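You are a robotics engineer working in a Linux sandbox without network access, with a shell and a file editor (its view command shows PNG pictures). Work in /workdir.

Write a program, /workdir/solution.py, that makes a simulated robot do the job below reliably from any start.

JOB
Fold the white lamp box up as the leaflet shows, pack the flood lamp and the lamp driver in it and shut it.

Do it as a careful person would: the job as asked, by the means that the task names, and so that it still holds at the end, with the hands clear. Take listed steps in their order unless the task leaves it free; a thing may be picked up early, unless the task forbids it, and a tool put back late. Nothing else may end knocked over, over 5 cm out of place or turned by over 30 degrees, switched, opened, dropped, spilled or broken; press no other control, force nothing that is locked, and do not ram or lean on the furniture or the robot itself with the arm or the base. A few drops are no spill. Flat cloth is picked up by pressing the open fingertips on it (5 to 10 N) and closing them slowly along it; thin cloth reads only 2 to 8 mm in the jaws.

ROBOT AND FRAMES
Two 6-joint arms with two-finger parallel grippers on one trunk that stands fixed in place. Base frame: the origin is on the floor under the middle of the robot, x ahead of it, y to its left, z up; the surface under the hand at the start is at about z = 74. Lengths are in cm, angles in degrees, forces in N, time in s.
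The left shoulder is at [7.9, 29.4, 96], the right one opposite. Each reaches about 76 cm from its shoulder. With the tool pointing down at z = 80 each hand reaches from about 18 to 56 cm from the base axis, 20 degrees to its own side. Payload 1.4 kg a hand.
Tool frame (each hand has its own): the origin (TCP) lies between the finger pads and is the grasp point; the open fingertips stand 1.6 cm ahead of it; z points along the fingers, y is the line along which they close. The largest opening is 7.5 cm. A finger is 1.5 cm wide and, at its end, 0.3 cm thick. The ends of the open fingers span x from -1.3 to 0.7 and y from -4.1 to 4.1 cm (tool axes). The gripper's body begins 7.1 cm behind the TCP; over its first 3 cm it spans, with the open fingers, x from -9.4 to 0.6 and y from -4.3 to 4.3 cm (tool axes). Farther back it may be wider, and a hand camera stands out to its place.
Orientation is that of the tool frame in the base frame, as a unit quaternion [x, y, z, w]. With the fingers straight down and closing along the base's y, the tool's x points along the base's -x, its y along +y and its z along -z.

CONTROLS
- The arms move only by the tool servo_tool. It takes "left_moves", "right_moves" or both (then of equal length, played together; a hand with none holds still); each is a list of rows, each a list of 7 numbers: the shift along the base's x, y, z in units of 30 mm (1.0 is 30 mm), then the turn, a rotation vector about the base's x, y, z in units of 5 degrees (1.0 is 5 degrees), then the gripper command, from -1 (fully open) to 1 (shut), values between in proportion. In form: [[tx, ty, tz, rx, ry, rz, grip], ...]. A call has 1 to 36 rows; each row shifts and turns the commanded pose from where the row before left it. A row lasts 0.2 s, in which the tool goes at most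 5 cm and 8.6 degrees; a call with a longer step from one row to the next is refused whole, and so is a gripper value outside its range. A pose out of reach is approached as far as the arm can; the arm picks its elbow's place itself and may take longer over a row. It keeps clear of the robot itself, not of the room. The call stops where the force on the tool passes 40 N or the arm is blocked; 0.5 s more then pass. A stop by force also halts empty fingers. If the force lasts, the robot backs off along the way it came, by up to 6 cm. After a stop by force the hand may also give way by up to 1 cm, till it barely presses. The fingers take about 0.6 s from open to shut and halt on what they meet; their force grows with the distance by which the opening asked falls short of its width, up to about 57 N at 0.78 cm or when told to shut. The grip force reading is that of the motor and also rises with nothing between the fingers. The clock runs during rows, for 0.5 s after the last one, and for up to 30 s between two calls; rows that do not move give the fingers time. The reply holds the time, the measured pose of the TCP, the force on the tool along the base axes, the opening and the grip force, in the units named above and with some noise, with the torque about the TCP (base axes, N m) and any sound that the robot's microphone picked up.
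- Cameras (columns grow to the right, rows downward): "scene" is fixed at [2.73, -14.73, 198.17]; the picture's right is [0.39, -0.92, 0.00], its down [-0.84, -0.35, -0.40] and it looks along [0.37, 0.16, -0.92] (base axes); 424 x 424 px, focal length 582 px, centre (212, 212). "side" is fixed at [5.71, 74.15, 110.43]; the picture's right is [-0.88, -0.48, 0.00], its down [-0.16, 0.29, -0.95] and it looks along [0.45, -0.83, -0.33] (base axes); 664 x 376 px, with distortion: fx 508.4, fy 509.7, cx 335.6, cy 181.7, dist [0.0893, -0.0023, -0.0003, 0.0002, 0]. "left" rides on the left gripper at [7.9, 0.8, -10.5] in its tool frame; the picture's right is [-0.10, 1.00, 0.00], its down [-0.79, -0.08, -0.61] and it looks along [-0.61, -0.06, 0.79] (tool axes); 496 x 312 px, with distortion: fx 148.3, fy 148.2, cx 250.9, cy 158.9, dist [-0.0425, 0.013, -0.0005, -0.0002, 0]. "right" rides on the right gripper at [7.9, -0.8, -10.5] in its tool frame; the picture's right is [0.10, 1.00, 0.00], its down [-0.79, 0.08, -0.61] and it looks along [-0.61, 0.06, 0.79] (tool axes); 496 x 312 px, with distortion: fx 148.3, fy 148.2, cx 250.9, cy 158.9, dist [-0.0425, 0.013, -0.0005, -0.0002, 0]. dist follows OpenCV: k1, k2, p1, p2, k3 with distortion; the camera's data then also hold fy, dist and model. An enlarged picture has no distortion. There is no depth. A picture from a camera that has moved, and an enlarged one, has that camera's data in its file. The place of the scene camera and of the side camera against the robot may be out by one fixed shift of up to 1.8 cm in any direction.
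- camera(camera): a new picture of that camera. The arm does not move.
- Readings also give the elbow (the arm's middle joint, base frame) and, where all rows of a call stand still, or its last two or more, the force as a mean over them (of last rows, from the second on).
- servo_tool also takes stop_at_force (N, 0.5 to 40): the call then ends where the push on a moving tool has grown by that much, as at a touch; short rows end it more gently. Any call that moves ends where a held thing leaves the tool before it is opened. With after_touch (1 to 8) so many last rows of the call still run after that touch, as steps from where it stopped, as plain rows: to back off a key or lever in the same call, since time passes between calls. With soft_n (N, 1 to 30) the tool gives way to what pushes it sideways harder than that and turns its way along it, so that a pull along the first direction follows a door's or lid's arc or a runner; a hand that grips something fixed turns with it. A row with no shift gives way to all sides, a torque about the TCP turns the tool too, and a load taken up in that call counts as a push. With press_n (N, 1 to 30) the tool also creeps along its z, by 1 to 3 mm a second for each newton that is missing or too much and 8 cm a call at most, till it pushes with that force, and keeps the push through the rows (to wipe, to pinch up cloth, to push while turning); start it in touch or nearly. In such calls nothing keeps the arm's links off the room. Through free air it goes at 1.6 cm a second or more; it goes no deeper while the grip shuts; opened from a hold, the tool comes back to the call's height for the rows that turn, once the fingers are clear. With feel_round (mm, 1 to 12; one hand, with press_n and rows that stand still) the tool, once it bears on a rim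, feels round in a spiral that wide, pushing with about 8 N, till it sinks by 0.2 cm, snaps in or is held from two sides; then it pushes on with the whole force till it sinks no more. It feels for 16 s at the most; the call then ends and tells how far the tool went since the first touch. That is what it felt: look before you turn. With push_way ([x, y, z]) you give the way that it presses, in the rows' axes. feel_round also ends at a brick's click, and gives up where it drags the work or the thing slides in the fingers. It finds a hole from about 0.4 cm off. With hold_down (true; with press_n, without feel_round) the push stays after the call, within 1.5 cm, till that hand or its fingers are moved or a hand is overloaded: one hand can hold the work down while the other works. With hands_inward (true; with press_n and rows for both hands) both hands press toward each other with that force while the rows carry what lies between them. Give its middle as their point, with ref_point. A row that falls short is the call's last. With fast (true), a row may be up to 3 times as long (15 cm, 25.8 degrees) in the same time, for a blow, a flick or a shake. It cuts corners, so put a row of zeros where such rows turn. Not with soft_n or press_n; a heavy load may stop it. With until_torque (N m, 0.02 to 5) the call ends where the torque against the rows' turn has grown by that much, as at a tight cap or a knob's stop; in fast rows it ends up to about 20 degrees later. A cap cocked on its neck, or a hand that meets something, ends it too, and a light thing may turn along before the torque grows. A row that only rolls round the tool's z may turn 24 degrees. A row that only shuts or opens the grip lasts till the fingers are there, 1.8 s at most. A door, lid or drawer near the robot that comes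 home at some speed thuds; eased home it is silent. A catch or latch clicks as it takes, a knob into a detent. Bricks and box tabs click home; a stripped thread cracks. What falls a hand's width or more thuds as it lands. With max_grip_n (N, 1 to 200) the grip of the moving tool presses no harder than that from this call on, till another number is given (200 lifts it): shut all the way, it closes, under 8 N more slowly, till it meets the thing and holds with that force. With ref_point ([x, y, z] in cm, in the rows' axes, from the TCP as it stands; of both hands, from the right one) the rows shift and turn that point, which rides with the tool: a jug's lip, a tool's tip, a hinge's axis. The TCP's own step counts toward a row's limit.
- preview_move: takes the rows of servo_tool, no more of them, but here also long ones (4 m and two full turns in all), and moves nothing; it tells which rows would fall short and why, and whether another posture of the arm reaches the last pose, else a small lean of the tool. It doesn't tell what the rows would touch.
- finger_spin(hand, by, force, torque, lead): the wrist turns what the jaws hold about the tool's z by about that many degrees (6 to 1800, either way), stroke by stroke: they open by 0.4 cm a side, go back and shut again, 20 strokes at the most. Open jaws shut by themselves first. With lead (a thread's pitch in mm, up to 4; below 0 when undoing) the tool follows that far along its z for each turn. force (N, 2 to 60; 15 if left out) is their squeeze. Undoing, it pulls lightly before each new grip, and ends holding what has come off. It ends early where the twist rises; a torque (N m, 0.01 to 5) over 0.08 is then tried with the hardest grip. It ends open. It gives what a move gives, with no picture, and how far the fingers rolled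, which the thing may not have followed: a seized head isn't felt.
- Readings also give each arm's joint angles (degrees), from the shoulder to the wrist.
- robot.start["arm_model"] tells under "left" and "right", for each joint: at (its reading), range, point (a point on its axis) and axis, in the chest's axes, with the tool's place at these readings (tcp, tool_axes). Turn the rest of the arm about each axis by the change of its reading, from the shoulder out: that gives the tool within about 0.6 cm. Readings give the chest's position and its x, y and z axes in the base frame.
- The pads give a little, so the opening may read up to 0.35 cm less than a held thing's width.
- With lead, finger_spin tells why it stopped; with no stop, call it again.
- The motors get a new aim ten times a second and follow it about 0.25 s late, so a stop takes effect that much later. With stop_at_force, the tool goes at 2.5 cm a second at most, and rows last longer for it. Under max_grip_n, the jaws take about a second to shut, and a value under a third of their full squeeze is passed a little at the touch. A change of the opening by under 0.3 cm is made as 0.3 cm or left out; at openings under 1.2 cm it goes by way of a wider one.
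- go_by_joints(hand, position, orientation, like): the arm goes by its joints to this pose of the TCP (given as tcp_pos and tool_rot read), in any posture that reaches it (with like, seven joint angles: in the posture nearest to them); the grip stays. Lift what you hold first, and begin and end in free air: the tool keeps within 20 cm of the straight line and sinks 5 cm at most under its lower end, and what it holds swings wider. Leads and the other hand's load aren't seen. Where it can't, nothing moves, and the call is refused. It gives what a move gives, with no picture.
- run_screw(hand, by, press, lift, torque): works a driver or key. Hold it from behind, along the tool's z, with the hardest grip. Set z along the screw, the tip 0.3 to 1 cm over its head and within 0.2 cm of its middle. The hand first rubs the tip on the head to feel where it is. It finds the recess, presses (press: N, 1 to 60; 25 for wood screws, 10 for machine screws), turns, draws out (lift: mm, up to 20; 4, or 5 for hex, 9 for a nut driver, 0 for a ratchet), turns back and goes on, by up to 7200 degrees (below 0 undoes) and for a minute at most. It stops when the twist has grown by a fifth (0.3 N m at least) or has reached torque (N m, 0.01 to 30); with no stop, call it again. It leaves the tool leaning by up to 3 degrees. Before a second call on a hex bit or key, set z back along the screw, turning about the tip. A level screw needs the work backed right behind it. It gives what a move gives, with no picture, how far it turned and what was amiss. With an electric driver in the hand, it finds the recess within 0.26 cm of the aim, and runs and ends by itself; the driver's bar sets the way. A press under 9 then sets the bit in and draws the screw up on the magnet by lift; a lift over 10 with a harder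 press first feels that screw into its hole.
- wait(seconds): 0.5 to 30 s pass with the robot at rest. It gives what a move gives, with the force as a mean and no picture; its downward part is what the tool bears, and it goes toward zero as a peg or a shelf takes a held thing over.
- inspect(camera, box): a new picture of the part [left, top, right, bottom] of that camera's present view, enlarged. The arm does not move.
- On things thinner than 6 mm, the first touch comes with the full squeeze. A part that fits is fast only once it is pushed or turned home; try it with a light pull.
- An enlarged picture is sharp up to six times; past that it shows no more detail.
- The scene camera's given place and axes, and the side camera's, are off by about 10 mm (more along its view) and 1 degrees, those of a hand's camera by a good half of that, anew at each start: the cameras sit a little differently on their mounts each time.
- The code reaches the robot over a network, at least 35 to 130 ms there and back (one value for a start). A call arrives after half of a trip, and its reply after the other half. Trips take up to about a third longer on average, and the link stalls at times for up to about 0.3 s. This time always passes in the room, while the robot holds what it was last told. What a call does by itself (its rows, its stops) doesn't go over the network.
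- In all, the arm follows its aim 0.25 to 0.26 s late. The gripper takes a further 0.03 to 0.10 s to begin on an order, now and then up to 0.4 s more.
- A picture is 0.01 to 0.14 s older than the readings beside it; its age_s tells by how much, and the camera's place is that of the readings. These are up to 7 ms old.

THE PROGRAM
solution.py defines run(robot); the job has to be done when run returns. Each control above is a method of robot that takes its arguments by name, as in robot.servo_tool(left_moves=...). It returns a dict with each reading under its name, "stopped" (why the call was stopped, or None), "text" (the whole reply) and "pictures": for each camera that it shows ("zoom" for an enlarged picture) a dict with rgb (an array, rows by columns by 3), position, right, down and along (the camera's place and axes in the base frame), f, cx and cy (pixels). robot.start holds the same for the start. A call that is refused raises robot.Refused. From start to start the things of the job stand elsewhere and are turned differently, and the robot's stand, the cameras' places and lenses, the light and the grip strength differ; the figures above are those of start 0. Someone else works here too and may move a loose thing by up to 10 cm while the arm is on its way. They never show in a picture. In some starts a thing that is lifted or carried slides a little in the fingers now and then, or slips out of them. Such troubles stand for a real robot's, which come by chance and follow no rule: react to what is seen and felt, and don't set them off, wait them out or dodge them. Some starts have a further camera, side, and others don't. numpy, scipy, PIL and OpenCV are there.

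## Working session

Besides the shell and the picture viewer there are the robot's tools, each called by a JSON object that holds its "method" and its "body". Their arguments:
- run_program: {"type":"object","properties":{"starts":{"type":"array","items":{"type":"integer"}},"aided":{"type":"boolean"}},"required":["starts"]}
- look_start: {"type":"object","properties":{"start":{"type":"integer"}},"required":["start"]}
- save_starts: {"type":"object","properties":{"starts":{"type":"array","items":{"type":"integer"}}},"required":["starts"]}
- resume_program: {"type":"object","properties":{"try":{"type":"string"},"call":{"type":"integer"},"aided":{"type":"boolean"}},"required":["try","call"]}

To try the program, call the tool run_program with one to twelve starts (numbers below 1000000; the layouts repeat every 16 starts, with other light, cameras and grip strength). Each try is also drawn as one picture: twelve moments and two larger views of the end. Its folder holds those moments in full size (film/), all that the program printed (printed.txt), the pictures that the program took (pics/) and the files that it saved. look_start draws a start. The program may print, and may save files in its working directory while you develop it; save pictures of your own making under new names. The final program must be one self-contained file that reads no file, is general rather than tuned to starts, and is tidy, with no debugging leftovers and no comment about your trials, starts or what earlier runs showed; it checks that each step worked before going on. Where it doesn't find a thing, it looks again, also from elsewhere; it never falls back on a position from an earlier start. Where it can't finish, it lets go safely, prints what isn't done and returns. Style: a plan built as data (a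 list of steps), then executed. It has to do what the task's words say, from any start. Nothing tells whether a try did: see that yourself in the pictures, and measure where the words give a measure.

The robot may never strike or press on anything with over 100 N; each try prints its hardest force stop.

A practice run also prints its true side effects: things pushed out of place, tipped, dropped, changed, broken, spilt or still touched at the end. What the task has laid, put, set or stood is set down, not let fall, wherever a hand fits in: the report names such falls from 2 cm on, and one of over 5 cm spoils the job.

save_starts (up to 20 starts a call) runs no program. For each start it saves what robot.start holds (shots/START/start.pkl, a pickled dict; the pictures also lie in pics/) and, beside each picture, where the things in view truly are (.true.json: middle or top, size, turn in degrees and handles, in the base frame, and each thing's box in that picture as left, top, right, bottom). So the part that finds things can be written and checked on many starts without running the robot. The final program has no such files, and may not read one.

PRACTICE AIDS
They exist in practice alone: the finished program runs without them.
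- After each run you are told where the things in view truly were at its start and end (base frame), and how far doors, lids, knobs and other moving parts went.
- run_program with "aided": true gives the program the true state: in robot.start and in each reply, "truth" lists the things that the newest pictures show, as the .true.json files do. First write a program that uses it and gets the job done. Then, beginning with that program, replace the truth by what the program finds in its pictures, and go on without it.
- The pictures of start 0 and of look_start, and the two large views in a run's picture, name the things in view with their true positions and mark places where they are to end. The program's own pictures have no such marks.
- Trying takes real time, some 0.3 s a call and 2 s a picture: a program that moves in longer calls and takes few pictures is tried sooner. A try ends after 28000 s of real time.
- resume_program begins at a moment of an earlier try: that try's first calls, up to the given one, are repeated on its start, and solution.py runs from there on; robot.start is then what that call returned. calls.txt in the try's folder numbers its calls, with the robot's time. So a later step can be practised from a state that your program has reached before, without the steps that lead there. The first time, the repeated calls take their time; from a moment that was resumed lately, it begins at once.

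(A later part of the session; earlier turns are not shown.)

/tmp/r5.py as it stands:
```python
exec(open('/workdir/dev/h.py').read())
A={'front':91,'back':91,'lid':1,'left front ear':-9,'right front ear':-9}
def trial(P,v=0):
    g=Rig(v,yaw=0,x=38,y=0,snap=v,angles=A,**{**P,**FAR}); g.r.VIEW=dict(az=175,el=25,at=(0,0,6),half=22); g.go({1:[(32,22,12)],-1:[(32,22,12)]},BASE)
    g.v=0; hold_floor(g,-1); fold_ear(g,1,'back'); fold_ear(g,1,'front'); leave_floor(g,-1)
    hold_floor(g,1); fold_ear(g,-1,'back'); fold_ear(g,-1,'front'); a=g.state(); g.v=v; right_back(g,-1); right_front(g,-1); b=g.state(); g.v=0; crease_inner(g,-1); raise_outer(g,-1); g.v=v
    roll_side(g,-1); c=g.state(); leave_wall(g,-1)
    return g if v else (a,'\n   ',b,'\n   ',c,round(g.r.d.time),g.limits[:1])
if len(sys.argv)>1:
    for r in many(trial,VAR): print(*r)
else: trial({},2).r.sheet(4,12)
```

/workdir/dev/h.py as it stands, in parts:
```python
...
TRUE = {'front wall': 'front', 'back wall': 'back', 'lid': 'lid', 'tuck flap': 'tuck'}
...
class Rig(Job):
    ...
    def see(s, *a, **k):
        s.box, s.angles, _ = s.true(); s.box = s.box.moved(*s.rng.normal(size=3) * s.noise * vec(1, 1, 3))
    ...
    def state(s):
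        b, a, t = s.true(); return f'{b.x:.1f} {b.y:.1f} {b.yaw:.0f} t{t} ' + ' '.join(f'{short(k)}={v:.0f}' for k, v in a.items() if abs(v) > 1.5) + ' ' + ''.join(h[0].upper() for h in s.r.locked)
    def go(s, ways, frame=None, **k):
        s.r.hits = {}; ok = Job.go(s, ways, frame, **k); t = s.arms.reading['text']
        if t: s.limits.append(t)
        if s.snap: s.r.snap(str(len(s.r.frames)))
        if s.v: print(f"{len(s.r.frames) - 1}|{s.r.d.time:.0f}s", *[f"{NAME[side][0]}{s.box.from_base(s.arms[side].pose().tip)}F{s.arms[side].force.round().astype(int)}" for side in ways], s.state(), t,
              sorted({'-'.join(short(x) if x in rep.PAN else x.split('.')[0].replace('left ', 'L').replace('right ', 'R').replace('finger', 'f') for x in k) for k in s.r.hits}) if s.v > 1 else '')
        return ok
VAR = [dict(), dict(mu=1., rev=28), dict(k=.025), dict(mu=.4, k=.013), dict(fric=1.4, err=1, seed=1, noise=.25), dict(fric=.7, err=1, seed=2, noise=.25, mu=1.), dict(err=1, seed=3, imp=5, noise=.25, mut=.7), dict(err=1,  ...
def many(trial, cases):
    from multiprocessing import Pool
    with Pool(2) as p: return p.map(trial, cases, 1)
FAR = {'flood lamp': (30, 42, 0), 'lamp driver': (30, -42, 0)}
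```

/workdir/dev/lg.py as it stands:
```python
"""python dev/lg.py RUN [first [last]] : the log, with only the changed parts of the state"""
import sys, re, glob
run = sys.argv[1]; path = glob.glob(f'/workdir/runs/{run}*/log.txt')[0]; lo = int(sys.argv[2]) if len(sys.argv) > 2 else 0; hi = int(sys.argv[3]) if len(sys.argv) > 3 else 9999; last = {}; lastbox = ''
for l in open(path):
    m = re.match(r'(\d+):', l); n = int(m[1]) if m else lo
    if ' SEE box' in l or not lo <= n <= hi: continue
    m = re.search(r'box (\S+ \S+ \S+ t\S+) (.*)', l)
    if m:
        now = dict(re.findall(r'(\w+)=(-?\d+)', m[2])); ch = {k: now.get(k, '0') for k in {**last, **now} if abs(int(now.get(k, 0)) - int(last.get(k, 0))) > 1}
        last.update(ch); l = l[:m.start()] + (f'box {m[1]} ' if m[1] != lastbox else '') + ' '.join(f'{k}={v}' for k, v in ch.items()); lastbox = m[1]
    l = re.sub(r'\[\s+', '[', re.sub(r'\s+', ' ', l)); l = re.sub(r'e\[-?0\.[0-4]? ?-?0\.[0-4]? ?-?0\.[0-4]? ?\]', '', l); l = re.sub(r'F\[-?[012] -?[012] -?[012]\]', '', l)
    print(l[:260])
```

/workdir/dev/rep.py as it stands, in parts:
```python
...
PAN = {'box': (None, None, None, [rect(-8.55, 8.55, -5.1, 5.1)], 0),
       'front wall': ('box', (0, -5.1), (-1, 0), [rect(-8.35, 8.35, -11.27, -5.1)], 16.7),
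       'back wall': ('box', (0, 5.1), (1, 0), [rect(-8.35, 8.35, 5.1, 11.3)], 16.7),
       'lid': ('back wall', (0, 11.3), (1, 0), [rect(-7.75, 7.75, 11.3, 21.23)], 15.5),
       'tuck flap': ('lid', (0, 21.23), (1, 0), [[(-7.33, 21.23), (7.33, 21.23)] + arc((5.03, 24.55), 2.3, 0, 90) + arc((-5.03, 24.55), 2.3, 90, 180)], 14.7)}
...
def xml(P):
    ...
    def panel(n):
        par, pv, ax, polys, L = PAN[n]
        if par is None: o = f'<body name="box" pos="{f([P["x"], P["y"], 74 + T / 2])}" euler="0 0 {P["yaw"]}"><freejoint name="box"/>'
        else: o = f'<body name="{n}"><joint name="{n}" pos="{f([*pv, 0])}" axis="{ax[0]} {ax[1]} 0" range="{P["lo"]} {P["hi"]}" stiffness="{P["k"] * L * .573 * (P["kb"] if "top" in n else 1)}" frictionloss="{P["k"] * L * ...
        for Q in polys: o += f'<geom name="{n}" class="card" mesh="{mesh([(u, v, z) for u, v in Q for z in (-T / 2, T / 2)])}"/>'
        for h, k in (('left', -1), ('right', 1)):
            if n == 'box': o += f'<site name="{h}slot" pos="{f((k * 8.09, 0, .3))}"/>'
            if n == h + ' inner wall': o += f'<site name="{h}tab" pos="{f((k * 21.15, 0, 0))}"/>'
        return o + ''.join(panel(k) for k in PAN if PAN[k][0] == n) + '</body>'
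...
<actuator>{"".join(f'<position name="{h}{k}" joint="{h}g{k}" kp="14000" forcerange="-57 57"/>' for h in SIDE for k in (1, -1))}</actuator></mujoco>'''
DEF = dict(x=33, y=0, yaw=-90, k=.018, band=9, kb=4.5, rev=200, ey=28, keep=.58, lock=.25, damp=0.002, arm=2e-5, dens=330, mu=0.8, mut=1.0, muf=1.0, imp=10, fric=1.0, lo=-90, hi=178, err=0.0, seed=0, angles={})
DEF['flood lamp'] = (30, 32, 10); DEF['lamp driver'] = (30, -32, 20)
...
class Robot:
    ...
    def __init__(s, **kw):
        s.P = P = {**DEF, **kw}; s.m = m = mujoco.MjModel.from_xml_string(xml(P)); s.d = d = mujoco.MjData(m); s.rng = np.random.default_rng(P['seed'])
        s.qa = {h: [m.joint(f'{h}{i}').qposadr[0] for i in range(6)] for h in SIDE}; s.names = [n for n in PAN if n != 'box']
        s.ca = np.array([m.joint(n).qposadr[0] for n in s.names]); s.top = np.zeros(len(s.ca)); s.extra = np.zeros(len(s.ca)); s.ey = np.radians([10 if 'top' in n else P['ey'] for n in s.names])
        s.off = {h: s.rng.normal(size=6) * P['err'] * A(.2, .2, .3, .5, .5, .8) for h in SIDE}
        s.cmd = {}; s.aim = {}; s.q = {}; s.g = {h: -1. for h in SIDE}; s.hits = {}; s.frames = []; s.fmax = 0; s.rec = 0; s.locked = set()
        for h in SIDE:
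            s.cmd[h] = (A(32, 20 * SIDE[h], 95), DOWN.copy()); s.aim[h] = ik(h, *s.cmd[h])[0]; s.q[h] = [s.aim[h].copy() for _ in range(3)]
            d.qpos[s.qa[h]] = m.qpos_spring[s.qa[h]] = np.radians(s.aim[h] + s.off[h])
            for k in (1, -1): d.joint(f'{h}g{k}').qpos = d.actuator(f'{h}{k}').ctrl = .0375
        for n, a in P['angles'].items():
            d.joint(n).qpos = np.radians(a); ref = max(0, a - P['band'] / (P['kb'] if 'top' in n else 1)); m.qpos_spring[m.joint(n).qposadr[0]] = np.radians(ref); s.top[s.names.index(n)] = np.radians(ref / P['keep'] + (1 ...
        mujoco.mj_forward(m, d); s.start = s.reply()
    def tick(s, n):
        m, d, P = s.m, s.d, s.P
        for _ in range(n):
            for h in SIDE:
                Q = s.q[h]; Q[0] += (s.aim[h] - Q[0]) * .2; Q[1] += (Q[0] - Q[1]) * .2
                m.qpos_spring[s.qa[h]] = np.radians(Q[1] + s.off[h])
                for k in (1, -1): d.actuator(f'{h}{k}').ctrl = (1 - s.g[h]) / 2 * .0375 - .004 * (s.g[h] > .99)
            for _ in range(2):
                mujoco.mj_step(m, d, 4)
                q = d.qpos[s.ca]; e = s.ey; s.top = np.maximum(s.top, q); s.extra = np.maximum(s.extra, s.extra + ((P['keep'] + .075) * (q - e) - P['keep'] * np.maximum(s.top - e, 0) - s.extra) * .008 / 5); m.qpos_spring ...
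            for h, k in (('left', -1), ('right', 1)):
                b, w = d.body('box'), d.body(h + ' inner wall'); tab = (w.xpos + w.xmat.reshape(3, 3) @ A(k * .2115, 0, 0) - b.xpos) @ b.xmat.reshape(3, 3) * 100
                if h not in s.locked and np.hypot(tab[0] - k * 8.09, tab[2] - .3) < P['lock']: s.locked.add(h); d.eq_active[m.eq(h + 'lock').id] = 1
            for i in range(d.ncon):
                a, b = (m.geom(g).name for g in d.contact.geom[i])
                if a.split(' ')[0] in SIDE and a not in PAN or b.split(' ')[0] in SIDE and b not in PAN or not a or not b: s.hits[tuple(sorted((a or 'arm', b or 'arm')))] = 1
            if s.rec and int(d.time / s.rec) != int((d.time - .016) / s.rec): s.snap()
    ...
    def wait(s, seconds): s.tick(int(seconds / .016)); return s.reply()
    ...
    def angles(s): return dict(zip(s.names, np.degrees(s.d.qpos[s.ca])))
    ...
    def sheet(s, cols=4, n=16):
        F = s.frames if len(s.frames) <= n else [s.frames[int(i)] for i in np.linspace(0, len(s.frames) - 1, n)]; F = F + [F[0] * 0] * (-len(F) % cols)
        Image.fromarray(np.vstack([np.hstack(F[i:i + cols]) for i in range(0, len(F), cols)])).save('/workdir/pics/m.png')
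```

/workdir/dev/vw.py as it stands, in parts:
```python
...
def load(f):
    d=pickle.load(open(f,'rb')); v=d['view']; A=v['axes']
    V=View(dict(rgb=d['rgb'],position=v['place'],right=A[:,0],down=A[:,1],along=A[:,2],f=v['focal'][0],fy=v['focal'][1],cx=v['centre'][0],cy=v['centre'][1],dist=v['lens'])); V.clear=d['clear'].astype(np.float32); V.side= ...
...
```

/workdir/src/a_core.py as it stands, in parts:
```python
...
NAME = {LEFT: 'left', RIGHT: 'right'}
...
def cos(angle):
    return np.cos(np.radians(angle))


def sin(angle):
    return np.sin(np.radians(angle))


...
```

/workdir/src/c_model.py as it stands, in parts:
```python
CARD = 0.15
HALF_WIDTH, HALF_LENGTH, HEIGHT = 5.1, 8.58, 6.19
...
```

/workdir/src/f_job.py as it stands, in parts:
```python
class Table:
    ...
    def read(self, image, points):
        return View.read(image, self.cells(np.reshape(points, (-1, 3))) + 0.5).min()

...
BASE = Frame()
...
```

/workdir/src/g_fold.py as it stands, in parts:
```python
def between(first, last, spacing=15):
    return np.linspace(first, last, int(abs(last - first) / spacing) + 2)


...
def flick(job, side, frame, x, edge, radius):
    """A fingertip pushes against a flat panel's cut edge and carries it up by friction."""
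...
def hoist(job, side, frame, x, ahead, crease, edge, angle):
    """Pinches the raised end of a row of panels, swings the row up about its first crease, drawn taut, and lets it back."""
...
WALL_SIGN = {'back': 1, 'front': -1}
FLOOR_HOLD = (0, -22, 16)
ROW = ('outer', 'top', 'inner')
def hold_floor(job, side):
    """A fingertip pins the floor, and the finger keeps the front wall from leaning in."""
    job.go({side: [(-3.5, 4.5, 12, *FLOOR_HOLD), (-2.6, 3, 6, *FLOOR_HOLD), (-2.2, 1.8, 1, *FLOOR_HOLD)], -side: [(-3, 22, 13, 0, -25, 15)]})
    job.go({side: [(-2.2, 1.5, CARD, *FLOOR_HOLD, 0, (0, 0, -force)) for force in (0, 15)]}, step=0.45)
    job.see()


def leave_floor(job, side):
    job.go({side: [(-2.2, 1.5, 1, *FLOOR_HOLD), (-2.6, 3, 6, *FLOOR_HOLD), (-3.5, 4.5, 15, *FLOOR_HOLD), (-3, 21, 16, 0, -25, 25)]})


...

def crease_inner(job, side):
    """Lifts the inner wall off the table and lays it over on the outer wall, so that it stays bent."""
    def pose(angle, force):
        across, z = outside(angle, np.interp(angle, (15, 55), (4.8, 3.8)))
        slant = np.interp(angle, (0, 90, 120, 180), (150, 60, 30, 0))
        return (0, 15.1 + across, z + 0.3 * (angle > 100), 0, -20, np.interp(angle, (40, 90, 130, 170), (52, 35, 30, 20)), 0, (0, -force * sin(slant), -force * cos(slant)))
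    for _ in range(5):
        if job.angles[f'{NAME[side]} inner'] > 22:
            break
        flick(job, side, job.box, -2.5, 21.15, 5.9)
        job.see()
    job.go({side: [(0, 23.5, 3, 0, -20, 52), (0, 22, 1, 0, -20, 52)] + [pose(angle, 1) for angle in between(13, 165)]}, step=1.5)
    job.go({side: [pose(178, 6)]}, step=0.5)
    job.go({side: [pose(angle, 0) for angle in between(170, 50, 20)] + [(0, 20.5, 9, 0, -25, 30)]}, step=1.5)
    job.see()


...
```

{"method": "resume_program", "body": {"try": "028_start0", "call": 116, "aided": true}}

```text
start 0: the program ran to its end; ended at 283 s after 9 calls; force stops 1, the hardest at 40 N; side effects: sales box left front ear is still touched; picture: runs/029_start0/film.png
truly, at the start (base frame, cm): white lamp box middle [44.1, 5.0, 74.1], turned -27.0 degrees; flood lamp middle [42.2, 34.8, 75.2], turned 115.0 degrees; white lamp box inside top [44.3, 5.4, 74.2], turned -27.0 degrees; lamp driver middle [49.5, -24.1, 74.9], turned 42.0 degrees; white lamp box left back ear middle [38.3, 16.9, 74.1], turned to 0.0 degrees (shut 90.0, open 0.0); white lamp box left lid wing middle [42.5, 24.2, 74.1], turned to 0.0 degrees (shut 90.0, open 0.0); white lamp box left inner wall middle [27.8, 13.2, 74.1], turned to -0.0 degrees (shut 90.0, open 0.0); white lamp box left wall top middle [30.7, 11.8, 74.1], turned to -0.0 degrees (shut 90.0, open 0.0); white lamp box left outer wall middle [33.7, 10.3, 74.1], turned to -0.0 degrees (shut 90.0, open 0.0); white lamp box front wall middle [40.4, -2.3, 74.1], turned to 0.0 degrees (shut 90.0, open 0.0); white lamp box left front ear middle [31.1, 2.6, 74.1], turned to -0.0 degrees (shut 90.0, open 0.0); white lamp box back wall middle [47.8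, 12.4, 74.1], turned to -0.0 degrees (shut 90.0, open 0.0); white lamp box lid middle [51.4, 19.6, 74.1], turned to -0.0 degrees (shut 90.0, open 0.0); white lamp box right front ear middle [50.0, -6.9, 74.1], turned to -0.0 degrees (shut 90.0, open 0.0); white lamp box tuck flap middle [54.9, 26.5, 74.1], turned to -0.0 degrees (shut 90.0, open 0.0); white lamp box right outer wall middle [54.6, -0.2, 74.1], turned to -0.0 degrees (shut 90.0, open 0.0)
truly, at the end (base frame, cm): white lamp box middle [35.6, -3.0, 74.1], turned -94.0 degrees; flood lamp middle [39.1, 35.0, 75.2], turned 179.0 degrees; white lamp box inside top [36.0, -3.0, 74.2], turned -94.0 degrees; lamp driver middle [40.1, -32.9, 74.9], turned 0.0 degrees; white lamp box left back ear middle [39.9, 5.5, 77.4], turned to 78.8 degrees (shut 90.0, open 0.0); white lamp box left front ear middle [32.7, 7.1, 77.2], turned to 48.7 degrees (shut 90.0, open 0.0); white lamp box right inner wall middle [34.9, -12.8, 80.7], turned to 77.9 degrees (shut 90.0, open 0.0); white lamp box right wall top middle [34.7, -15.4, 79.2], turned to 25.3 degrees (shut 90.0, open 0.0); white lamp box front wall middle [30.3, -2.6, 77.2], turned to 85.3 degrees (shut 90.0, open 0.0); white lamp box left outer wall middle [36.5, 8.7, 74.1], turned to 0.5 degrees (shut 90.0, open 0.0); white lamp box back wall middle [41.4, -3.4, 77.1], turned to 77.5 degrees (shut 90.0, open 0.0); white lamp box right outer wall middle [34.9, -13.5, 76.5], turned to 51.6 degrees (shut 90.0, open 0.0); white lamp box right lid wing middle [42.4, -13.6, 85.1], turned to 2.2 degrees (shut 90.0, open 0.0); white lamp box right front ear middle [31.9, -11.2, 77.2], turned to 86.7 degrees (shut 90.0, open 0.0); white lamp box left wall top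 middle [36.8, 12.0, 74.2], turned to 0.1 degrees (shut 90.0, open 0.0); white lamp box right back ear middle [38.6, -11.8, 77.4], turned to 83.3 degrees (shut 90.0, open 0.0)
truly, parts that move: white lamp box left back ear turns from 90 (shut) to 0 (open) degrees: 0 at the start, -26 to 166.8 on the way, 78.8 at the end; white lamp box left lid wing turns from 90 (shut) to 0 (open) degrees: 0 at the start, 0 to 0.1 on the way, 0.1 at the end; white lamp box left inner wall turns from 90 (shut) to 0 (open) degrees: -0 at the start, -0 to -0 on the way, -0 at the end; white lamp box left wall top turns from 90 (shut) to 0 (open) degrees: -0 at the start, -0.1 to 0.1 on the way, 0.1 at the end; white lamp box left outer wall turns from 90 (shut) to 0 (open) degrees: -0 at the start, -0 to 0.7 on the way, 0.5 at the end; white lamp box front wall turns from 90 (shut) to 0 (open) degrees: 0 at the start, 0 to 153.5 on the way, 85.3 at the end; white lamp box left front ear turns from 90 (shut) to 0 (open) degrees: -0 at the start, -28.2 to 158.9 on the way, 48.7 at the end; white lamp box back wall turns from 90 (shut) to 0 (open) degrees: -0 at the start, -0 to 151.6 on the way, 77.5 at the end
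```

```bash
cd /workdir && python dev/lg.py 029; ls runs/029_start0/pics
```

```text
117:271s l[-1.3 1.5 0.5]e[0.9 0.1 0.3]F[0 2 6] box 37.4 -0.2 2 t0 front=90 back=75 tuck=3 lfe=92 lbe=94 rfe=90 rbe=90 rw=2 ro=90 rt=44 ri=121
118:277s r[0.1 -8.3 3.2]e[0.6 0.1 0.2]F[3 0 0] box 37.3 -0.3 1 t0 rt=50 ri=128
118:277s gap 0.64 11.6 
118:277s CP pinched 
120:280s TEXT right hand out of reach, approached as far as the arm can: row 10 (row 10: the arm would meet the robot's body; short by 0.6 cm and 1.0 degrees) 
120:280s r[-0.2 -8.3 2.6]F[4 1 13] back=77 lfe=94 rt=52
120:280s gap 0.64 
121:280s TEXT right hand out of reach, approached as far as the arm can: row 1 (row 1: the arm would meet the robot's body; short by 0.9 cm and 1.0 degrees) 
121:280s r[-0.2 -8.3 2.5]F[4 2 11] 
122:281s TEXT right hand out of reach, approached as far as the arm can: row 1 (row 1: the arm would meet the robot's body; short by 1.2 cm and 2.0 degrees) | stopped in row 2 (right hand): the force on the tool passed its limit at 40 N (the re 
122:281s r[-3.2 -9.4 0.3]F[-2 0 4] box 36.0 -1.6 -5 t0 lfe=71 rt=40 ri=126
122:281s CP left 
123:283s r[-0.6 -14.3 10.1] box 35.7 -3.0 -4 t0 front=85 lfe=49 lbe=79 rfe=87 rbe=83 ro=52 rt=25 ri=78
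155_right.json
155_right.png
160_right.json
160_right.png
161_left.json
161_left.png
```

```bash
cd /workdir && python dev/lg.py 024 88; grep -h "118:\|120:" runs/029_start0/log.txt | cut -c1-300; python - <<'E'
import pickle
d=pickle.load(open('/workdir/runs/029_start0/'+[f for f in __import__('os').listdir('/workdir/runs/029_start0') if f.endswith('_a.pkl')][0],'rb'))
for k,v in d['truth'].items():
    if 'right' in k and ('wall' in k) or k=='white lamp box': print(v)
E
```

```text
88:150s l[-2.3 21.1 -0.3]F[-2 11 4] box 36.4 -0.5 2 t0 front=91 back=77 tuck=3 lfe=-13 rfe=-13
89:152s l[-2.2 17.6 5.3]e[0.3 -0.8 0.4]F[0 3 3] lt=10 li=59
90:154s l[-2.5 23.6 4.9] lt=0 li=26
90:154s CP flicked 
91:156s l[-0.8 18.7 0.4]e[-0.8 -0.2 -0.1] lt=2 li=29
92:157s l[-0.3 17.8 2.4] lt=6 li=41 lo=2
93:158s l[-0.3 16.6 3.4] lt=11 li=56
94:159s l[-0.4 15.5 3.5]e[-0.5 0.1 -0.3] lt=14 li=72
95:160s l[-0.4 14.3 3.6] lt=12 li=93
96:161s l[-0.3 13.1 3.1] box 36.4 -0.6 2 t0 li=115
97:162s l[-0.3 12.3 2.2] li=135 lo=0
98:163s l[-0.4 11.9 1.3] lt=10 li=151
99:164s l[-0.4 11.7 0.4]F[0 0 3] lt=22 li=156
100:165s l[-0.5 11.8 0.2]e[-0.5 0.5 -0.5]F[1 0 8] lt=24
101:166s l[-0.7 11.9 0. ]e[-0.7 0.6 -0.7]F[0 0 17] 
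102:173s HELD 
103:176s l[0. 22. 5.8] lt=11 li=93
103:176s CP creased 
118:277s   r[ 0.1 -8.3  3.2]e[0.6 0.1 0.2]F[3 0 0] box 37.3 -0.3 1 t0 front=91 back=76 lid=-1 tuck=3 lfe=93 lbe=94 rfe=90 rbe=90 rw=2 ro=90 rt=50 ri=128
118:277s SEE box 37.3 -0.3 1 t0 front=91 back=76 lid=-1 tuck=3 lfe=93 lbe=94 rfe=90 rbe=90 rw=2 ro=90 rt=50 ri=128
118:277s gap 0.64 11.6
118:277s CP pinched box 37.3 -0.3 1 t0 front=91 back=76 lid=-1 tuck=3 lfe=93 lbe=94 rfe=90 rbe=90 rw=2 ro=90 rt=50 ri=128
120:280s   TEXT right hand out of reach, approached as far as the arm can: row 10 (row 10: the arm would meet the robot's body; short by 0.6 cm and 1.0 degrees)
120:280s   r[-0.2 -8.3  2.6]e[0. 0. 0.]F[ 4  1 13] box 37.3 -0.3 1 t0 front=91 back=77 lid=-1 tuck=3 lfe=94 lbe=94 rfe=90 rbe=90 rw=2 ro=90 rt=52 ri=127
120:280s SEE box 37.3 -0.3 1 t0 front=91 back=77 lid=-1 tuck=3 lfe=94 lbe=94 rfe=90 rbe=90 rw=2 ro=90 rt=52 ri=127
120:280s gap 0.64
{'name': 'white lamp box', 'centre': [37.3, -0.3, 74.1], 'size': [17.1, 10.2, 0.2], 'yaw': -89.0, 'tilt': 0, 'foot_top_z': [74.0, 74.2]}
{'name': 'white lamp box right outer wall', 'centre': [37.5, -8.9, 77.2], 'moves': 'turns', 'axis': [-1.0, -0.02, 0.0], 'pivot': [37.5, -8.9, 74.1], 'now': 90.4, 'shut_open': [90.0, 0.0]}
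{'name': 'white lamp box right wall top', 'centre': [37.5, -8.6, 80.5], 'moves': 'turns', 'axis': [-1.0, -0.02, 0.0], 'pivot': [37.5, -8.8, 80.3], 'now': 49.8, 'shut_open': [90.0, 0.0]}
{'name': 'white lamp box right inner wall', 'centre': [37.5, -8.4, 77.6], 'handles': [[37.5, -8.3, 75.3]], 'moves': 'turns', 'axis': [-1.0, -0.02, 0.0], 'pivot': [37.5, -8.5, 80.6], 'now': 127.7, 'shut_open': [90.0, 0.0]}
```

View /workdir/runs/029_start0/pics/155_right.png

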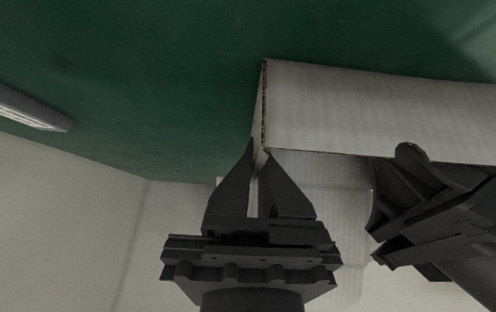

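```bash
cd /workdir
python - <<'E'
p='/workdir/dev/rep.py'; s=open(p).read()
s=s.replace('''stiffness="{P["k"] * L * .573 * (P["kb"] if "top" in n else 1)}" frictionloss="{P["k"] * L * P["band"] / 100}"''','''stiffness="1" frictionloss="{P["my"] * L / 800 * (P["kb"] if "top" in n else 1)}"''')
s=s.replace("k=.018, band=9, kb=4.5, rev=200, ey=28, keep=.58,","my=.35, kb=1.2, rev=25, ey=16, keep=.55,")
s=s.replace("s.top = np.zeros(len(s.ca)); s.extra = np.zeros(len(s.ca)); s.ey = np.radians([10 if 'top' in n else P['ey'] for n in s.names])",
 "s.ey = np.radians(P['ey']); s.top = np.full(len(s.ca), s.ey); s.extra = np.zeros(len(s.ca)); s.cj = [m.joint(n).id for n in s.names]; s.my = np.array([P['my'] * PAN[n][4] / 100 * (P['kb'] if 'top' in n else 1) for n in s.names]); m.jnt_stiffness[s.cj] = s.my / s.ey")
a=s.index("            d.joint(n).qpos = np.radians(a); ref"); b=s.index("        mujoco.mj_forward(m, d); s.start")
s=s[:a]+"            d.joint(n).qpos = np.radians(a); ref = a * .9 - np.sign(a); m.qpos_spring[m.joint(n).qposadr[0]] = np.radians(ref); s.top[s.names.index(n)] = np.radians(max(ref, 0) / P['keep'] + P['ey'])\n"+s[b:]
a=s.index("                q = d.qpos[s.ca]; e = s.ey"); b=s.index("            for h, k in (('left', -1), ('right', 1)):\n                b, w")
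s=s[:a]+'''                q = d.qpos[s.ca]; e = s.ey; s.top = np.maximum(s.top, q); cap = P['keep'] * (s.top - e); s.extra = np.maximum(s.extra, s.extra + ((P['keep'] + .07) * (q - e) - cap - s.extra) * .008 / 5); cap = cap + s.extra
                m.qpos_spring[s.ca] = np.minimum(np.clip(m.qpos_spring[s.ca], q - .1, q + np.radians(P['rev'])), cap); m.jnt_stiffness[s.cj] = s.my / (s.top - cap)
'''+s[b:]
s=s.replace("np.hypot(tab[0] - k * 8.09, tab[2] - .3) < P['lock']","np.hypot(tab[0] - k * 8.09, tab[2] - .3) < P['lock']").replace("lock=.25","lock=.15")
open(p,'w').write(s)
p='/workdir/dev/h.py'; s=open(p).read()
s=s.replace("dict(mu=1., rev=28), dict(k=.025), dict(mu=.4, k=.013)","dict(mu=1., kb=1.35), dict(my=.5, kb=1.), dict(mu=.4, my=.25)")
open(p,'w').write(s)
E
python /tmp/r5.py 2>&1 | cut -c1-230 | tail -10
```

```text
19|70s r[ 4.2 -9.8 10.8]F[2 0 0] 38.0 0.0 0 t0 front=72 back=92 lid=5 lfe=96 lbe=85 lw=9 rfe=97 rbe=84 rw=24   ['Lf1-lid', 'Rf1-rlw', 'box-Lf1']
20|72s r[  3.1 -20.9  11. ]F[0 0 0] 38.0 0.0 0 t0 front=72 back=84 lfe=96 lbe=85 lw=9 rfe=97 rbe=84 rw=7   ['Lf1-lid', 'Rf1-rlw', 'box-Lf1']
21|76s r[-8.1 -6.8  2.6]F[0 0 0] 38.0 0.0 0 t0 front=72 back=73 lfe=96 lbe=85 lw=9 rfe=97 rbe=84 rw=7   ['box-Lf1']
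22|78s r[-6.  -6.7  3.6]F[-3  0  2] 38.0 0.0 1 t0 front=87 back=69 lfe=96 lbe=85 lw=9 rfe=97 rbe=84 rw=7   ['box-Lf1', 'fw-Lslide1', 'fw-Rf1']
23|80s r[ -6.9 -19.9  12. ]F[0 0 0] 38.1 0.0 1 t0 front=87 back=69 lfe=96 lbe=85 lw=9 rfe=97 rbe=84 rw=7   ['box-Lf1', 'fw-Lslide1', 'fw-Rf1']
34|111s r[ -0.6 -10.7   4.1]F[0 0 0] 37.9 0.4 -1 t0 front=87 back=67 lfe=95 lbe=85 lw=8 rfe=96 rbe=83 ro=40 rt=4 ri=112 rw=5   ['Rf1-riw', 'box-Lf1']
35|113s r[-0.3 -6.1  7.3]F[ 1 -1  0] 37.9 0.4 -0 t0 front=87 back=69 lfe=95 lbe=85 lw=8 rfe=96 rbe=91 ro=91 ri=93 rw=5   ['Rf-1-row', 'Rf-1-rwt', 'Rf1-riw', 'box-Lf1']
36|116s r[ 0.7 -7.7  3.1]F[ 1 -1  2] 38.0 0.5 0 t0 front=86 back=70 lfe=95 lbe=85 lw=8 rfe=90 rbe=90 ro=91 rt=16 ri=148 rw=5   ['Rf-1-row', 'Rf1-riw', 'box-Lf1']
37|118s r[ 0.6 -8.2  3.1]F[2 0 2] 38.0 0.5 -0 t0 front=86 back=69 lfe=95 lbe=85 lw=8 rfe=90 rbe=90 ro=91 rt=18 ri=161 rw=5   ['Rf-1-row', 'Rf-1-rwt', 'Rf1-riw', 'Rf1-rwt', 'box-Lf1']
38|121s r[ -3.  -18.1  10.9]F[0 0 0] 38.0 0.6 -0 t0 front=86 back=70 lfe=95 lbe=84 lw=8 rfe=90 rbe=83 ro=46 rt=4 ri=95 rw=5   ['Rf-1-row', 'Rf-1-rwt', 'Rf1-riw', 'box-Lf1']
```

```bash
cd /workdir && python - <<'E'
p='/workdir/dev/rep.py'; s=open(p).read()
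s=s.replace('''frictionloss="{P["my"] * L / 800 * (P["kb"] if "top" in n else 1)}"''','')
s=s.replace("m.qpos_spring[s.ca] = np.minimum(np.clip(m.qpos_spring[s.ca], q - .1, q + np.radians(P['rev'])), cap); m.jnt_stiffness[s.cj] = s.my / (s.top - cap)",
 "s.ref = np.minimum(np.clip(s.ref, q - .1, q + np.radians(P['rev'])), cap); s.z = np.clip(s.z, q - .015, q + .015); k, kf = s.my / (s.top - cap), s.my / 8 / .015; m.jnt_stiffness[s.cj] = k + kf; m.qpos_spring[s.ca] = (k * s.ref + kf * s.z) / (k + kf)")
s=s.replace("        mujoco.mj_forward(m, d); s.start","        s.ref = m.qpos_spring[s.ca].copy(); s.z = d.qpos[s.ca] - .015 * np.sign(d.qpos[s.ca]); m.qpos_spring[s.ca] = d.qpos[s.ca]\n        mujoco.mj_forward(m, d); s.start")
open(p,'w').write(s)
p='/workdir/src/g_fold.py'; s=open(p).read()
a=s.index('def crease_inner'); 
s=s[:a]+'''def jaws(upper, gap, out, push=(0, 0)):
    """The pose of a hand, leaning out, whose upper fingertip is at upper, given as (y, z)."""
    return -0.8, upper[0] + gap / 2 * cos(out), upper[1] - gap / 2 * sin(out), 0, -26, out, gap, (0, *push)


def roll_side(job, side):
    """The upper fingertip lifts the side, and rolls it over the ears while the lower one backs the outer wall."""
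    for _ in range(5):
        if job.angles[f'{NAME[side]} inner'] > 22:
            break
        flick(job, side, job.box, -2.5, 21.15, 5.9)
        job.see()
    way = [jaws((23.5, 3), 0, 52), jaws((22, 0.8), 0, 52), jaws((19.8, 0.8), 0, 52)]
    for angle, radius, gap in ((12, 10.8, 0), (25, 10, 0), (40, 9, 0), (55, 8.4, 1.5), (70, 8.1, 3), (85, 8, 4.5)):
        way.append(jaws((HALF_LENGTH + radius * cos(angle), radius * sin(angle)), gap, 48))
    job.go({side: way}, step=1.5)
    job.go({side: [jaws(*stage) for stage in (
        ((8, 7.7), 5, 46), ((7, 7.1), 5, 45), ((6.2, 6.2), 4.6, 44), ((5.6, 5.4), 4, 38), ((5.5, 4.4), 3.5, 24), ((5.8, 3.4), 3, 12))]}, step=0.6, swing=4)
    job.see()


def lock_side(job, side):
    job.go({side: [jaws(*stage) for stage in (((6.4, 2.8), 2.4, 4), ((7.2, 2.6), 1.5, 0), ((8.3, 2.6), 0, 0), ((8.3, 2.6), 0, 0))]}, step=0.6, swing=4)
    job.see()


def leave_wall(job, side):
    job.go({side: [(-0.8, 8.35, 2.6, 0, -26, 0, 3)] * 3 + [(-3, 8.35, 9, 0, -25, 0, 3), (-3, 18, 11, 0, -25, 15)]}, step=2)
    job.see()
'''
open(p,'w').write(s)
E
cat > /tmp/r6.py <<'E'
exec(open('/workdir/dev/h.py').read())
A={'front':89,'back':89,'lid':1,'left front ear':88,'right front ear':88,'left back ear':88,'right back ear':85}
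def trial(P,v=0):
    g=Rig(v,yaw=0,x=38,y=0,snap=0,angles=A,**{**P,**FAR}); g.r.VIEW=dict(az=180,el=8,at=(0,-10,6),half=13); g.v=0; g.go({1:[(32,22,12)],-1:[(32,22,12)]},BASE)
    hold_floor(g,1); g.v=v; g.r.rec=.5*(v>0); roll_side(g,-1); a=g.state(); lock_side(g,-1); c=g.state(); g.r.rec=0; leave_wall(g,-1)
    return g if v else (a[18:],'\n   ',c[18:],'\n   ',g.state()[18:],round(g.r.d.time),g.limits[:1])
if len(sys.argv)>1:
    for r in many(trial,VAR): print(*r)
else: g=trial({},2); g.r.frames=g.r.frames[-22:]; g.r.sheet(4,12)
E
python /tmp/r6.py 2>&1 | cut -c1-230 | tail -5
```

```text
17|15s r[ -2.5 -23.5   5. ]F[0 0 0] 38.0 0.1 0 t0 front=85 back=82 lfe=86 lbe=86 rfe=86 rbe=83 rt=2 ri=29   ['Rbody-rlw', 'box-Lf1']
26|19s r[ -0.6 -10.8   6.5]F[ 1 -1  1] 38.0 0.1 0 t0 front=85 back=82 lfe=86 lbe=86 rfe=86 rbe=83 ro=53 rt=14 ri=77   ['Rf-1-rwt', 'Rf1-riw', 'box-Lf1']
33|23s r[-0.2 -7.1  3.5]F[ 0 -2 -4] 38.2 0.3 1 t0 front=85 back=81 lfe=86 lbe=86 rfe=89 rbe=89 ro=89 rt=15 ri=126   ['Rf-1-row', 'Rf1-riw', 'box-Lf1']
36|24s r[-0.4 -8.5  2.9]F[ 2 12 -9] 38.1 0.2 1 t0 front=84 back=81 lfe=86 lbe=86 rfe=90 rbe=90 ro=91 rt=15 ri=163   ['Rf-1-row', 'Rf-1-rwt', 'Rf1-rfe', 'Rf1-riw', 'Rf1-rwt', 'box-Lf1']
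36|27s r[ -3.  -18.1  10.9]F[0 0 0] 38.1 0.3 1 t0 front=85 back=81 lfe=86 lbe=86 rfe=88 rbe=85 ro=49 rt=7 ri=97   ['Rf-1-row', 'Rf-1-rwt', 'Rf1-riw', 'box-Lf1']
```

View /workdir/pics/m.png

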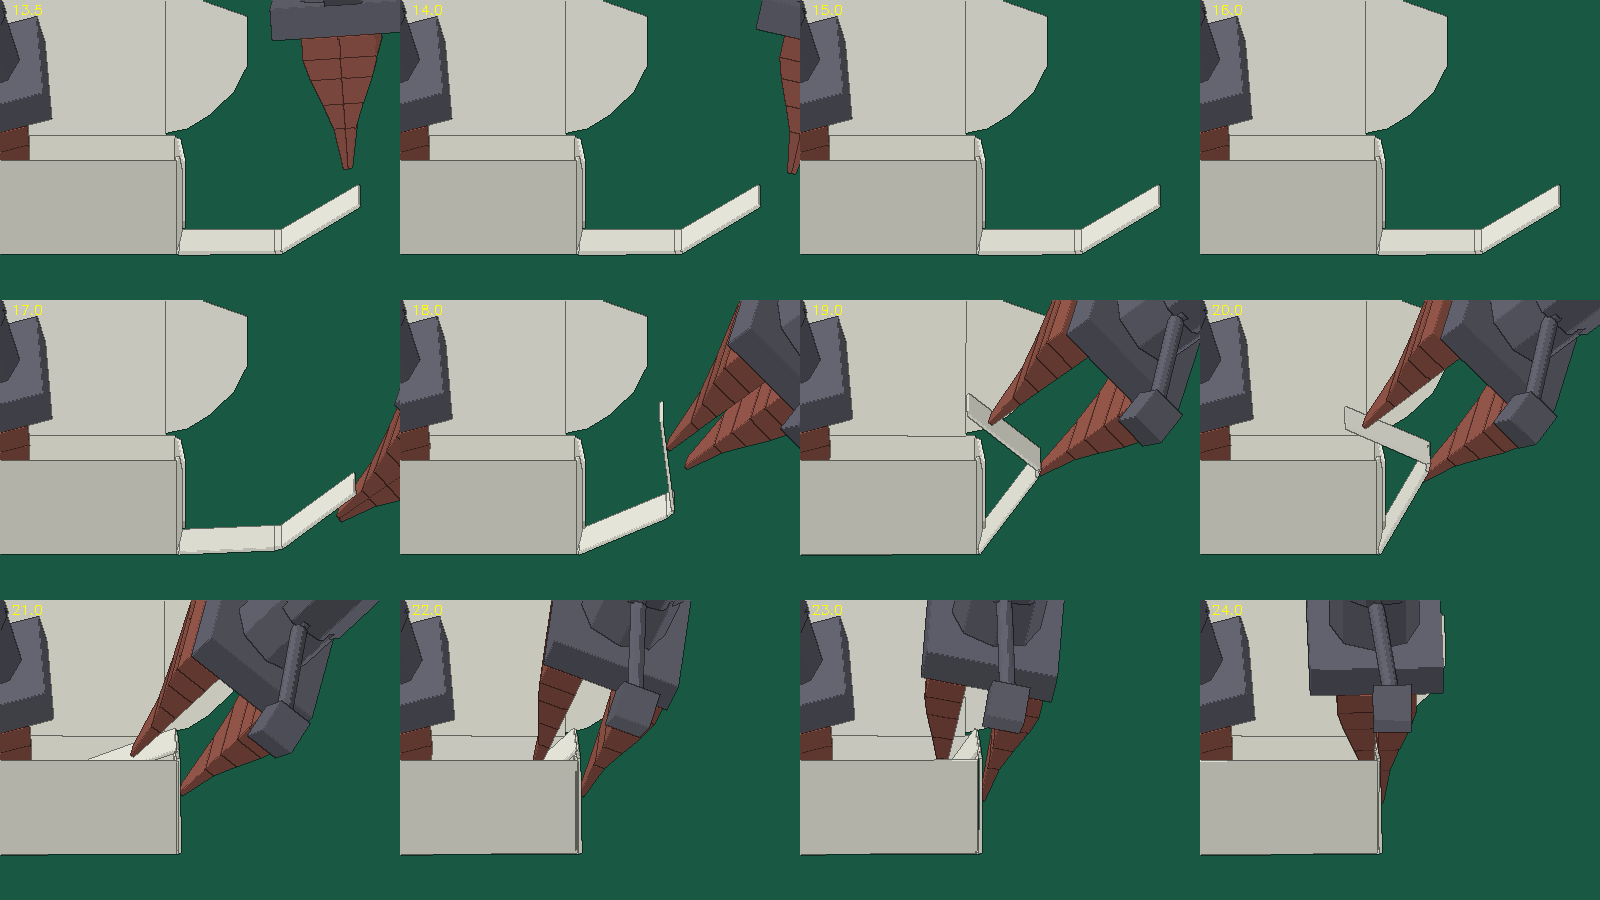

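```bash
cd /workdir && python - <<'E'
p='/workdir/src/g_fold.py'; s=open(p).read()
a=s.index('def roll_side'); b=s.index('def leave_wall')
s=s[:a]+'''def raise_side(job, side):
    """Lifts the row of side panels off the table and takes the outer wall upright."""
    for _ in range(5):
        if job.angles[f'{NAME[side]} inner'] > 22:
            break
        flick(job, side, job.box, -2.5, 21.15, 5.9)
        job.see()
    way = [jaws(tip, 0, 52) for tip in ((23.5, 3), (22, 0.8), (20, 0.8), (19.3, 2.4), (18.4, 4.2), (17.2, 5.6), (15.6, 6.6), (16.6, 3.5), (15, 1))]
    way += [jaws((HALF_LENGTH + 4.6 * cos(angle) + 0.2, 4.6 * sin(angle)), 0, 52) for angle in between(15, 92)]
    job.go({side: way}, step=1.5)
    job.go({side: [jaws((13.5, 3), 0, 52), jaws((17, 5), 0, 40)]}, step=2)
    job.see()


def crease_top(job, side):
    """One fingertip holds the outer wall upright, while the other presses its narrow top down flat."""
    def pose(y, z, push=0.0, press=0.0):
        return -0.5, y, z, 72, -25, 3, 4, (0, -push, -press)
    job.go({side: [pose(16.5, 5.5), pose(13, 5.6), pose(10.5, 6.4), pose(8.65, 6.5, 2)]}, step=1.5)
    job.go({side: [pose(8.65, 5.8, 2), pose(8.65, 5.5, 2, 15)]}, step=0.4)
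    job.robot.wait(seconds=2)
    job.go({side: [pose(8.65, 5.8, 1), pose(8.8, 6.8), pose(12, 6.5), pose(17, 6)]}, step=1.2)
    job.see()


def roll_side(job, side):
    """The lower fingertip backs the outer wall, while the upper one rolls the inner wall down over the ears."""
    job.go({side: [jaws(*stage) for stage in (((12, 9.5), 7, 48), ((7.5, 9.3), 7, 48), ((5.2, 9.2), 6.6, 48), ((4.8, 8), 5.7, 47))]}, step=1.5)
    job.go({side: [jaws(*stage) for stage in (
        ((4.9, 6.6), 5, 42), ((5, 5.3), 4.3, 34), ((5.3, 4.2), 3.6, 22), ((5.8, 3.3), 2.9, 12), ((6.4, 2.8), 2.3, 4), ((7.2, 2.6), 1.5, 0))]}, step=0.6, swing=4)
    job.go({side: [jaws((8.3, 2.6), 0, 0)] * 3})
    job.see()


'''+s[b:]
s=s.replace("FLOOR_HOLD = (0, -22, 16)","FLOOR_HOLD = (0, -22, 26)")
open(p,'w').write(s)
E
cat > /tmp/r6.py <<'E'
exec(open('/workdir/dev/h.py').read())
A={'front':89,'back':89,'lid':1,'left front ear':88,'right front ear':88,'left back ear':88,'right back ear':85}
def trial(P,v=0):
    g=Rig(v,yaw=0,x=38,y=0,snap=0,angles=A,**{**P,**FAR}); g.r.VIEW=dict(az=180,el=8,at=(0,-10,6),half=13); g.v=0; g.go({1:[(32,22,12)],-1:[(32,22,12)]},BASE)
    hold_floor(g,1); g.v=v; raise_side(g,-1); a=g.state(); g.r.rec=.5*(v>0); crease_top(g,-1); b=g.state(); roll_side(g,-1); c=g.state(); g.r.rec=0; leave_wall(g,-1)
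    f=lambda s:s[s.index('front'):s.index(' lfe')]+s[s.index(' rfe'):]
    return g if v else (f(a),'|',f(b),'\n   ',f(c),'|',f(g.state()),round(g.r.d.time),g.limits[:1])
if len(sys.argv)>1:
    for r in many(trial,VAR): print(*r)
else: g=trial({},2); g.r.sheet(4,12)
E
python /tmp/r6.py 2>&1 | cut -c1-230 | tail -9
```

```text
-1|21s r[-1.  -8.7  4.5]F[0 0 0] 38.0 0.0 0 t0 front=81 back=82 lfe=101 lbe=86 rfe=90 rbe=83 rt=5 ri=104   ['Lbody-lfe', 'Rf-1-riw', 'Rf1-rfe', 'Rf1-riw', 'box-Lf1']
-1|23s r[ -0.7 -16.9   5.1]F[0 0 0] 38.0 0.0 0 t0 front=81 back=82 lfe=101 lbe=86 rfe=88 rbe=83 rt=-2 ri=64   ['Lbody-lfe', 'Rf-1-riw', 'Rf1-rfe', 'box-Lf1']
7|27s r[-0.2 -7.4  7.2]F[0 0 0] 38.0 -0.0 0 t0 front=81 back=82 lfe=101 lbe=86 rfe=88 rbe=83 ri=65   ['Lbody-lfe', 'Rf-1-riw', 'box-Lf1']
11|29s r[ 0.1 -8.2  6.1]F[ 3 -1 14] 38.0 -0.0 0 t0 front=86 back=82 lfe=95 lbe=86 rfe=75 rbe=83 ri=65   ['Lbody-lfe', 'Rf-1-rfe', 'box-Lf1', 'fw-Lbody']
21|34s r[ -0.5 -17.    6. ]F[0 0 0] 38.0 -0.0 1 t0 front=86 back=82 lfe=95 lbe=86 rfe=64 rbe=83 rt=-2 ri=61   ['Lbody-lfe', 'Rf-1-rfe', 'Rf-1-riw', 'box-Lf1']
29|38s r[-0.5 -6.7  6.2]F[0 0 0] 38.0 -0.0 1 t0 front=85 back=82 lfe=96 lbe=86 rfe=77 rbe=83 rt=-2 ri=65   ['Lbody-lfe', 'Rf-1-rfe', 'Rf-1-riw', 'box-Lf1']
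35|41s r[-0.7 -7.8  2.7]F[0 0 0] 38.0 -0.1 1 t0 front=84 back=82 lfe=96 lbe=86 rfe=89 rbe=85 rt=-2 ri=65   ['Lbody-lfe', 'Rf-1-rfe', 'box-Lf1', 'rbe-Rf-1']
37|42s r[-0.6 -8.4  2.6]F[1 0 2] 38.0 -0.1 1 t0 front=84 back=82 lfe=96 lbe=86 rfe=90 rbe=85 rt=-2 ri=65   ['Lbody-lfe', 'Rf-1-rfe', 'Rf1-rfe', 'box-Lf1']
37|45s r[ -3.  -18.1  10.9]F[0 0 0] 38.0 -0.1 1 t0 front=84 back=82 lfe=96 lbe=86 rfe=88 rbe=85 rt=-2 ri=65   ['Lbody-lfe', 'box-Lf1']
```

```bash
cd /workdir && python - <<'E'
p='/workdir/src/g_fold.py'; s=open(p).read()
a=s.index('    way = [jaws(tip, 0, 52)'); b=s.index('def crease_top')
s=s[:a]+'''    hoist(job, side, job.box, -2.5, -25, HALF_LENGTH, 21.15, 90)
    job.go({side: [(-1, 21, 11, 30, -25, 20, 4)]})
    job.see()


'''+s[b:]
s=s.replace("FLOOR_HOLD = (0, -22, 26)","FLOOR_HOLD = (0, -22, 17)")
s=s.replace("(-3.5, 4.5, 12, *FLOOR_HOLD), (-2.6, 3, 6, *FLOOR_HOLD), (-2.2, 1.8, 1, *FLOOR_HOLD)]","(-3.5, 5.5, 12, *FLOOR_HOLD), (-2.6, 4.5, 6, *FLOOR_HOLD), (-2.2, 3.6, 1, *FLOOR_HOLD)]")
s=s.replace("(-2.2, 1.5, CARD, *FLOOR_HOLD","(-2.2, 3.4, CARD, *FLOOR_HOLD").replace("(-2.2, 1.5, 1, *FLOOR_HOLD), (-2.6, 3, 6, *FLOOR_HOLD), (-3.5, 4.5, 15","(-2.2, 3.4, 1, *FLOOR_HOLD), (-2.6, 4.5, 6, *FLOOR_HOLD), (-3.5, 5.5, 15")
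s=s.replace("[pose(16.5, 5.5), pose(13, 5.6)","[pose(20, 7), pose(17, 5.4), pose(13, 5.6)")
open(p,'w').write(s)
E
python /tmp/r6.py 2>&1 | cut -c1-230 | tail -12
```

```text
-1|16s r[ -2.6 -19.    2.3]F[0 0 0] 38.0 0.1 0 t0 front=86 back=81 lfe=86 lbe=86 rfe=86 rbe=83 rt=2 ri=26   ['box-Lf1']
-1|18s r[ -2.5 -18.4   3. ]F[1 3 5] 38.0 0.1 0 t0 front=86 back=81 lfe=86 lbe=86 rfe=86 rbe=83 ri=42   ['Rf-1-riw', 'Rf1-riw', 'box-Lf1']
-1|21s r[ -1.8 -15.5   9. ]F[0 0 0] 38.1 0.1 1 t0 front=86 back=81 lfe=86 lbe=86 rfe=88 rbe=85 ro=40 ri=28   ['Rf-1-riw', 'Rf1-riw', 'box-Lf1']
-1|23s r[ -2.4 -17.   12.1]F[0 0 0] 38.2 0.1 1 t0 front=86 back=81 lfe=86 lbe=86 rfe=88 rbe=85 ro=40 ri=26   ['box-Lf1']
-1|24s r[ -1.  -21.   11.1]F[0 0 0] 38.2 0.1 1 t0 front=86 back=81 lfe=86 lbe=86 rfe=88 rbe=85 ro=40 ri=26   ['box-Lf1']
7|28s r[-0.1 -8.4  7. ]F[ 0 -5 -4] 38.2 0.2 1 t0 front=86 back=81 lfe=86 lbe=86 rfe=97 rbe=94 ro=91 rt=7 ri=36   ['Rf-1-row', 'Rf-1-rwt', 'Rf1-riw', 'box-Lf1']
11|30s r[-0.1 -8.4  5.8]F[ 0  0 14] 38.2 0.2 1 t0 front=86 back=80 lfe=86 lbe=86 rfe=92 rbe=91 ro=91 rt=22 ri=72   ['Rf-1-row', 'Rf1-riw', 'Rf1-rwt', 'box-Lf1']
20|35s r[ -0.6 -17.    5.9]F[0 0 0] 38.3 0.2 2 t0 front=86 back=81 lfe=86 lbe=86 rfe=88 rbe=85 ro=48 rt=10 ri=40   ['Rf-1-row', 'Rf-1-rwt', 'Rf1-riw', 'Rf1-rwt', 'box-Lf1']
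28|39s r[-0.8 -6.8  6.1]F[0 0 0] 38.3 0.2 2 t0 front=86 back=81 lfe=86 lbe=86 rfe=89 rbe=89 ro=90 rt=17 ri=57   ['Rf-1-row', 'Rf1-riw', 'box-Lf1']
34|42s r[-0.2 -7.8  3. ]F[0 0 2] 38.4 0.3 2 t0 front=86 back=80 lfe=86 lbe=86 rfe=89 rbe=89 ro=90 rt=29 ri=135   ['Rf-1-row', 'Rf-1-rwt', 'Rf1-riw', 'box-Lf1']
37|43s r[-0.3 -8.3  2.9]F[1 4 1] 38.4 0.3 2 t0 front=86 back=81 lfe=86 lbe=86 rfe=90 rbe=90 ro=91 rt=16 ri=162   ['Rf-1-row', 'Rf-1-rwt', 'Rf1-rfe', 'Rf1-riw', 'Rf1-rwt', 'box-Lf1']
37|46s r[ -3.  -18.1  10.9]F[0 0 0] 38.4 0.3 2 t0 front=86 back=81 lfe=86 lbe=86 rfe=88 rbe=85 ro=50 rt=12 ri=96   ['Rf-1-row', 'Rf-1-rwt', 'Rf1-riw', 'box-Lf1']
```

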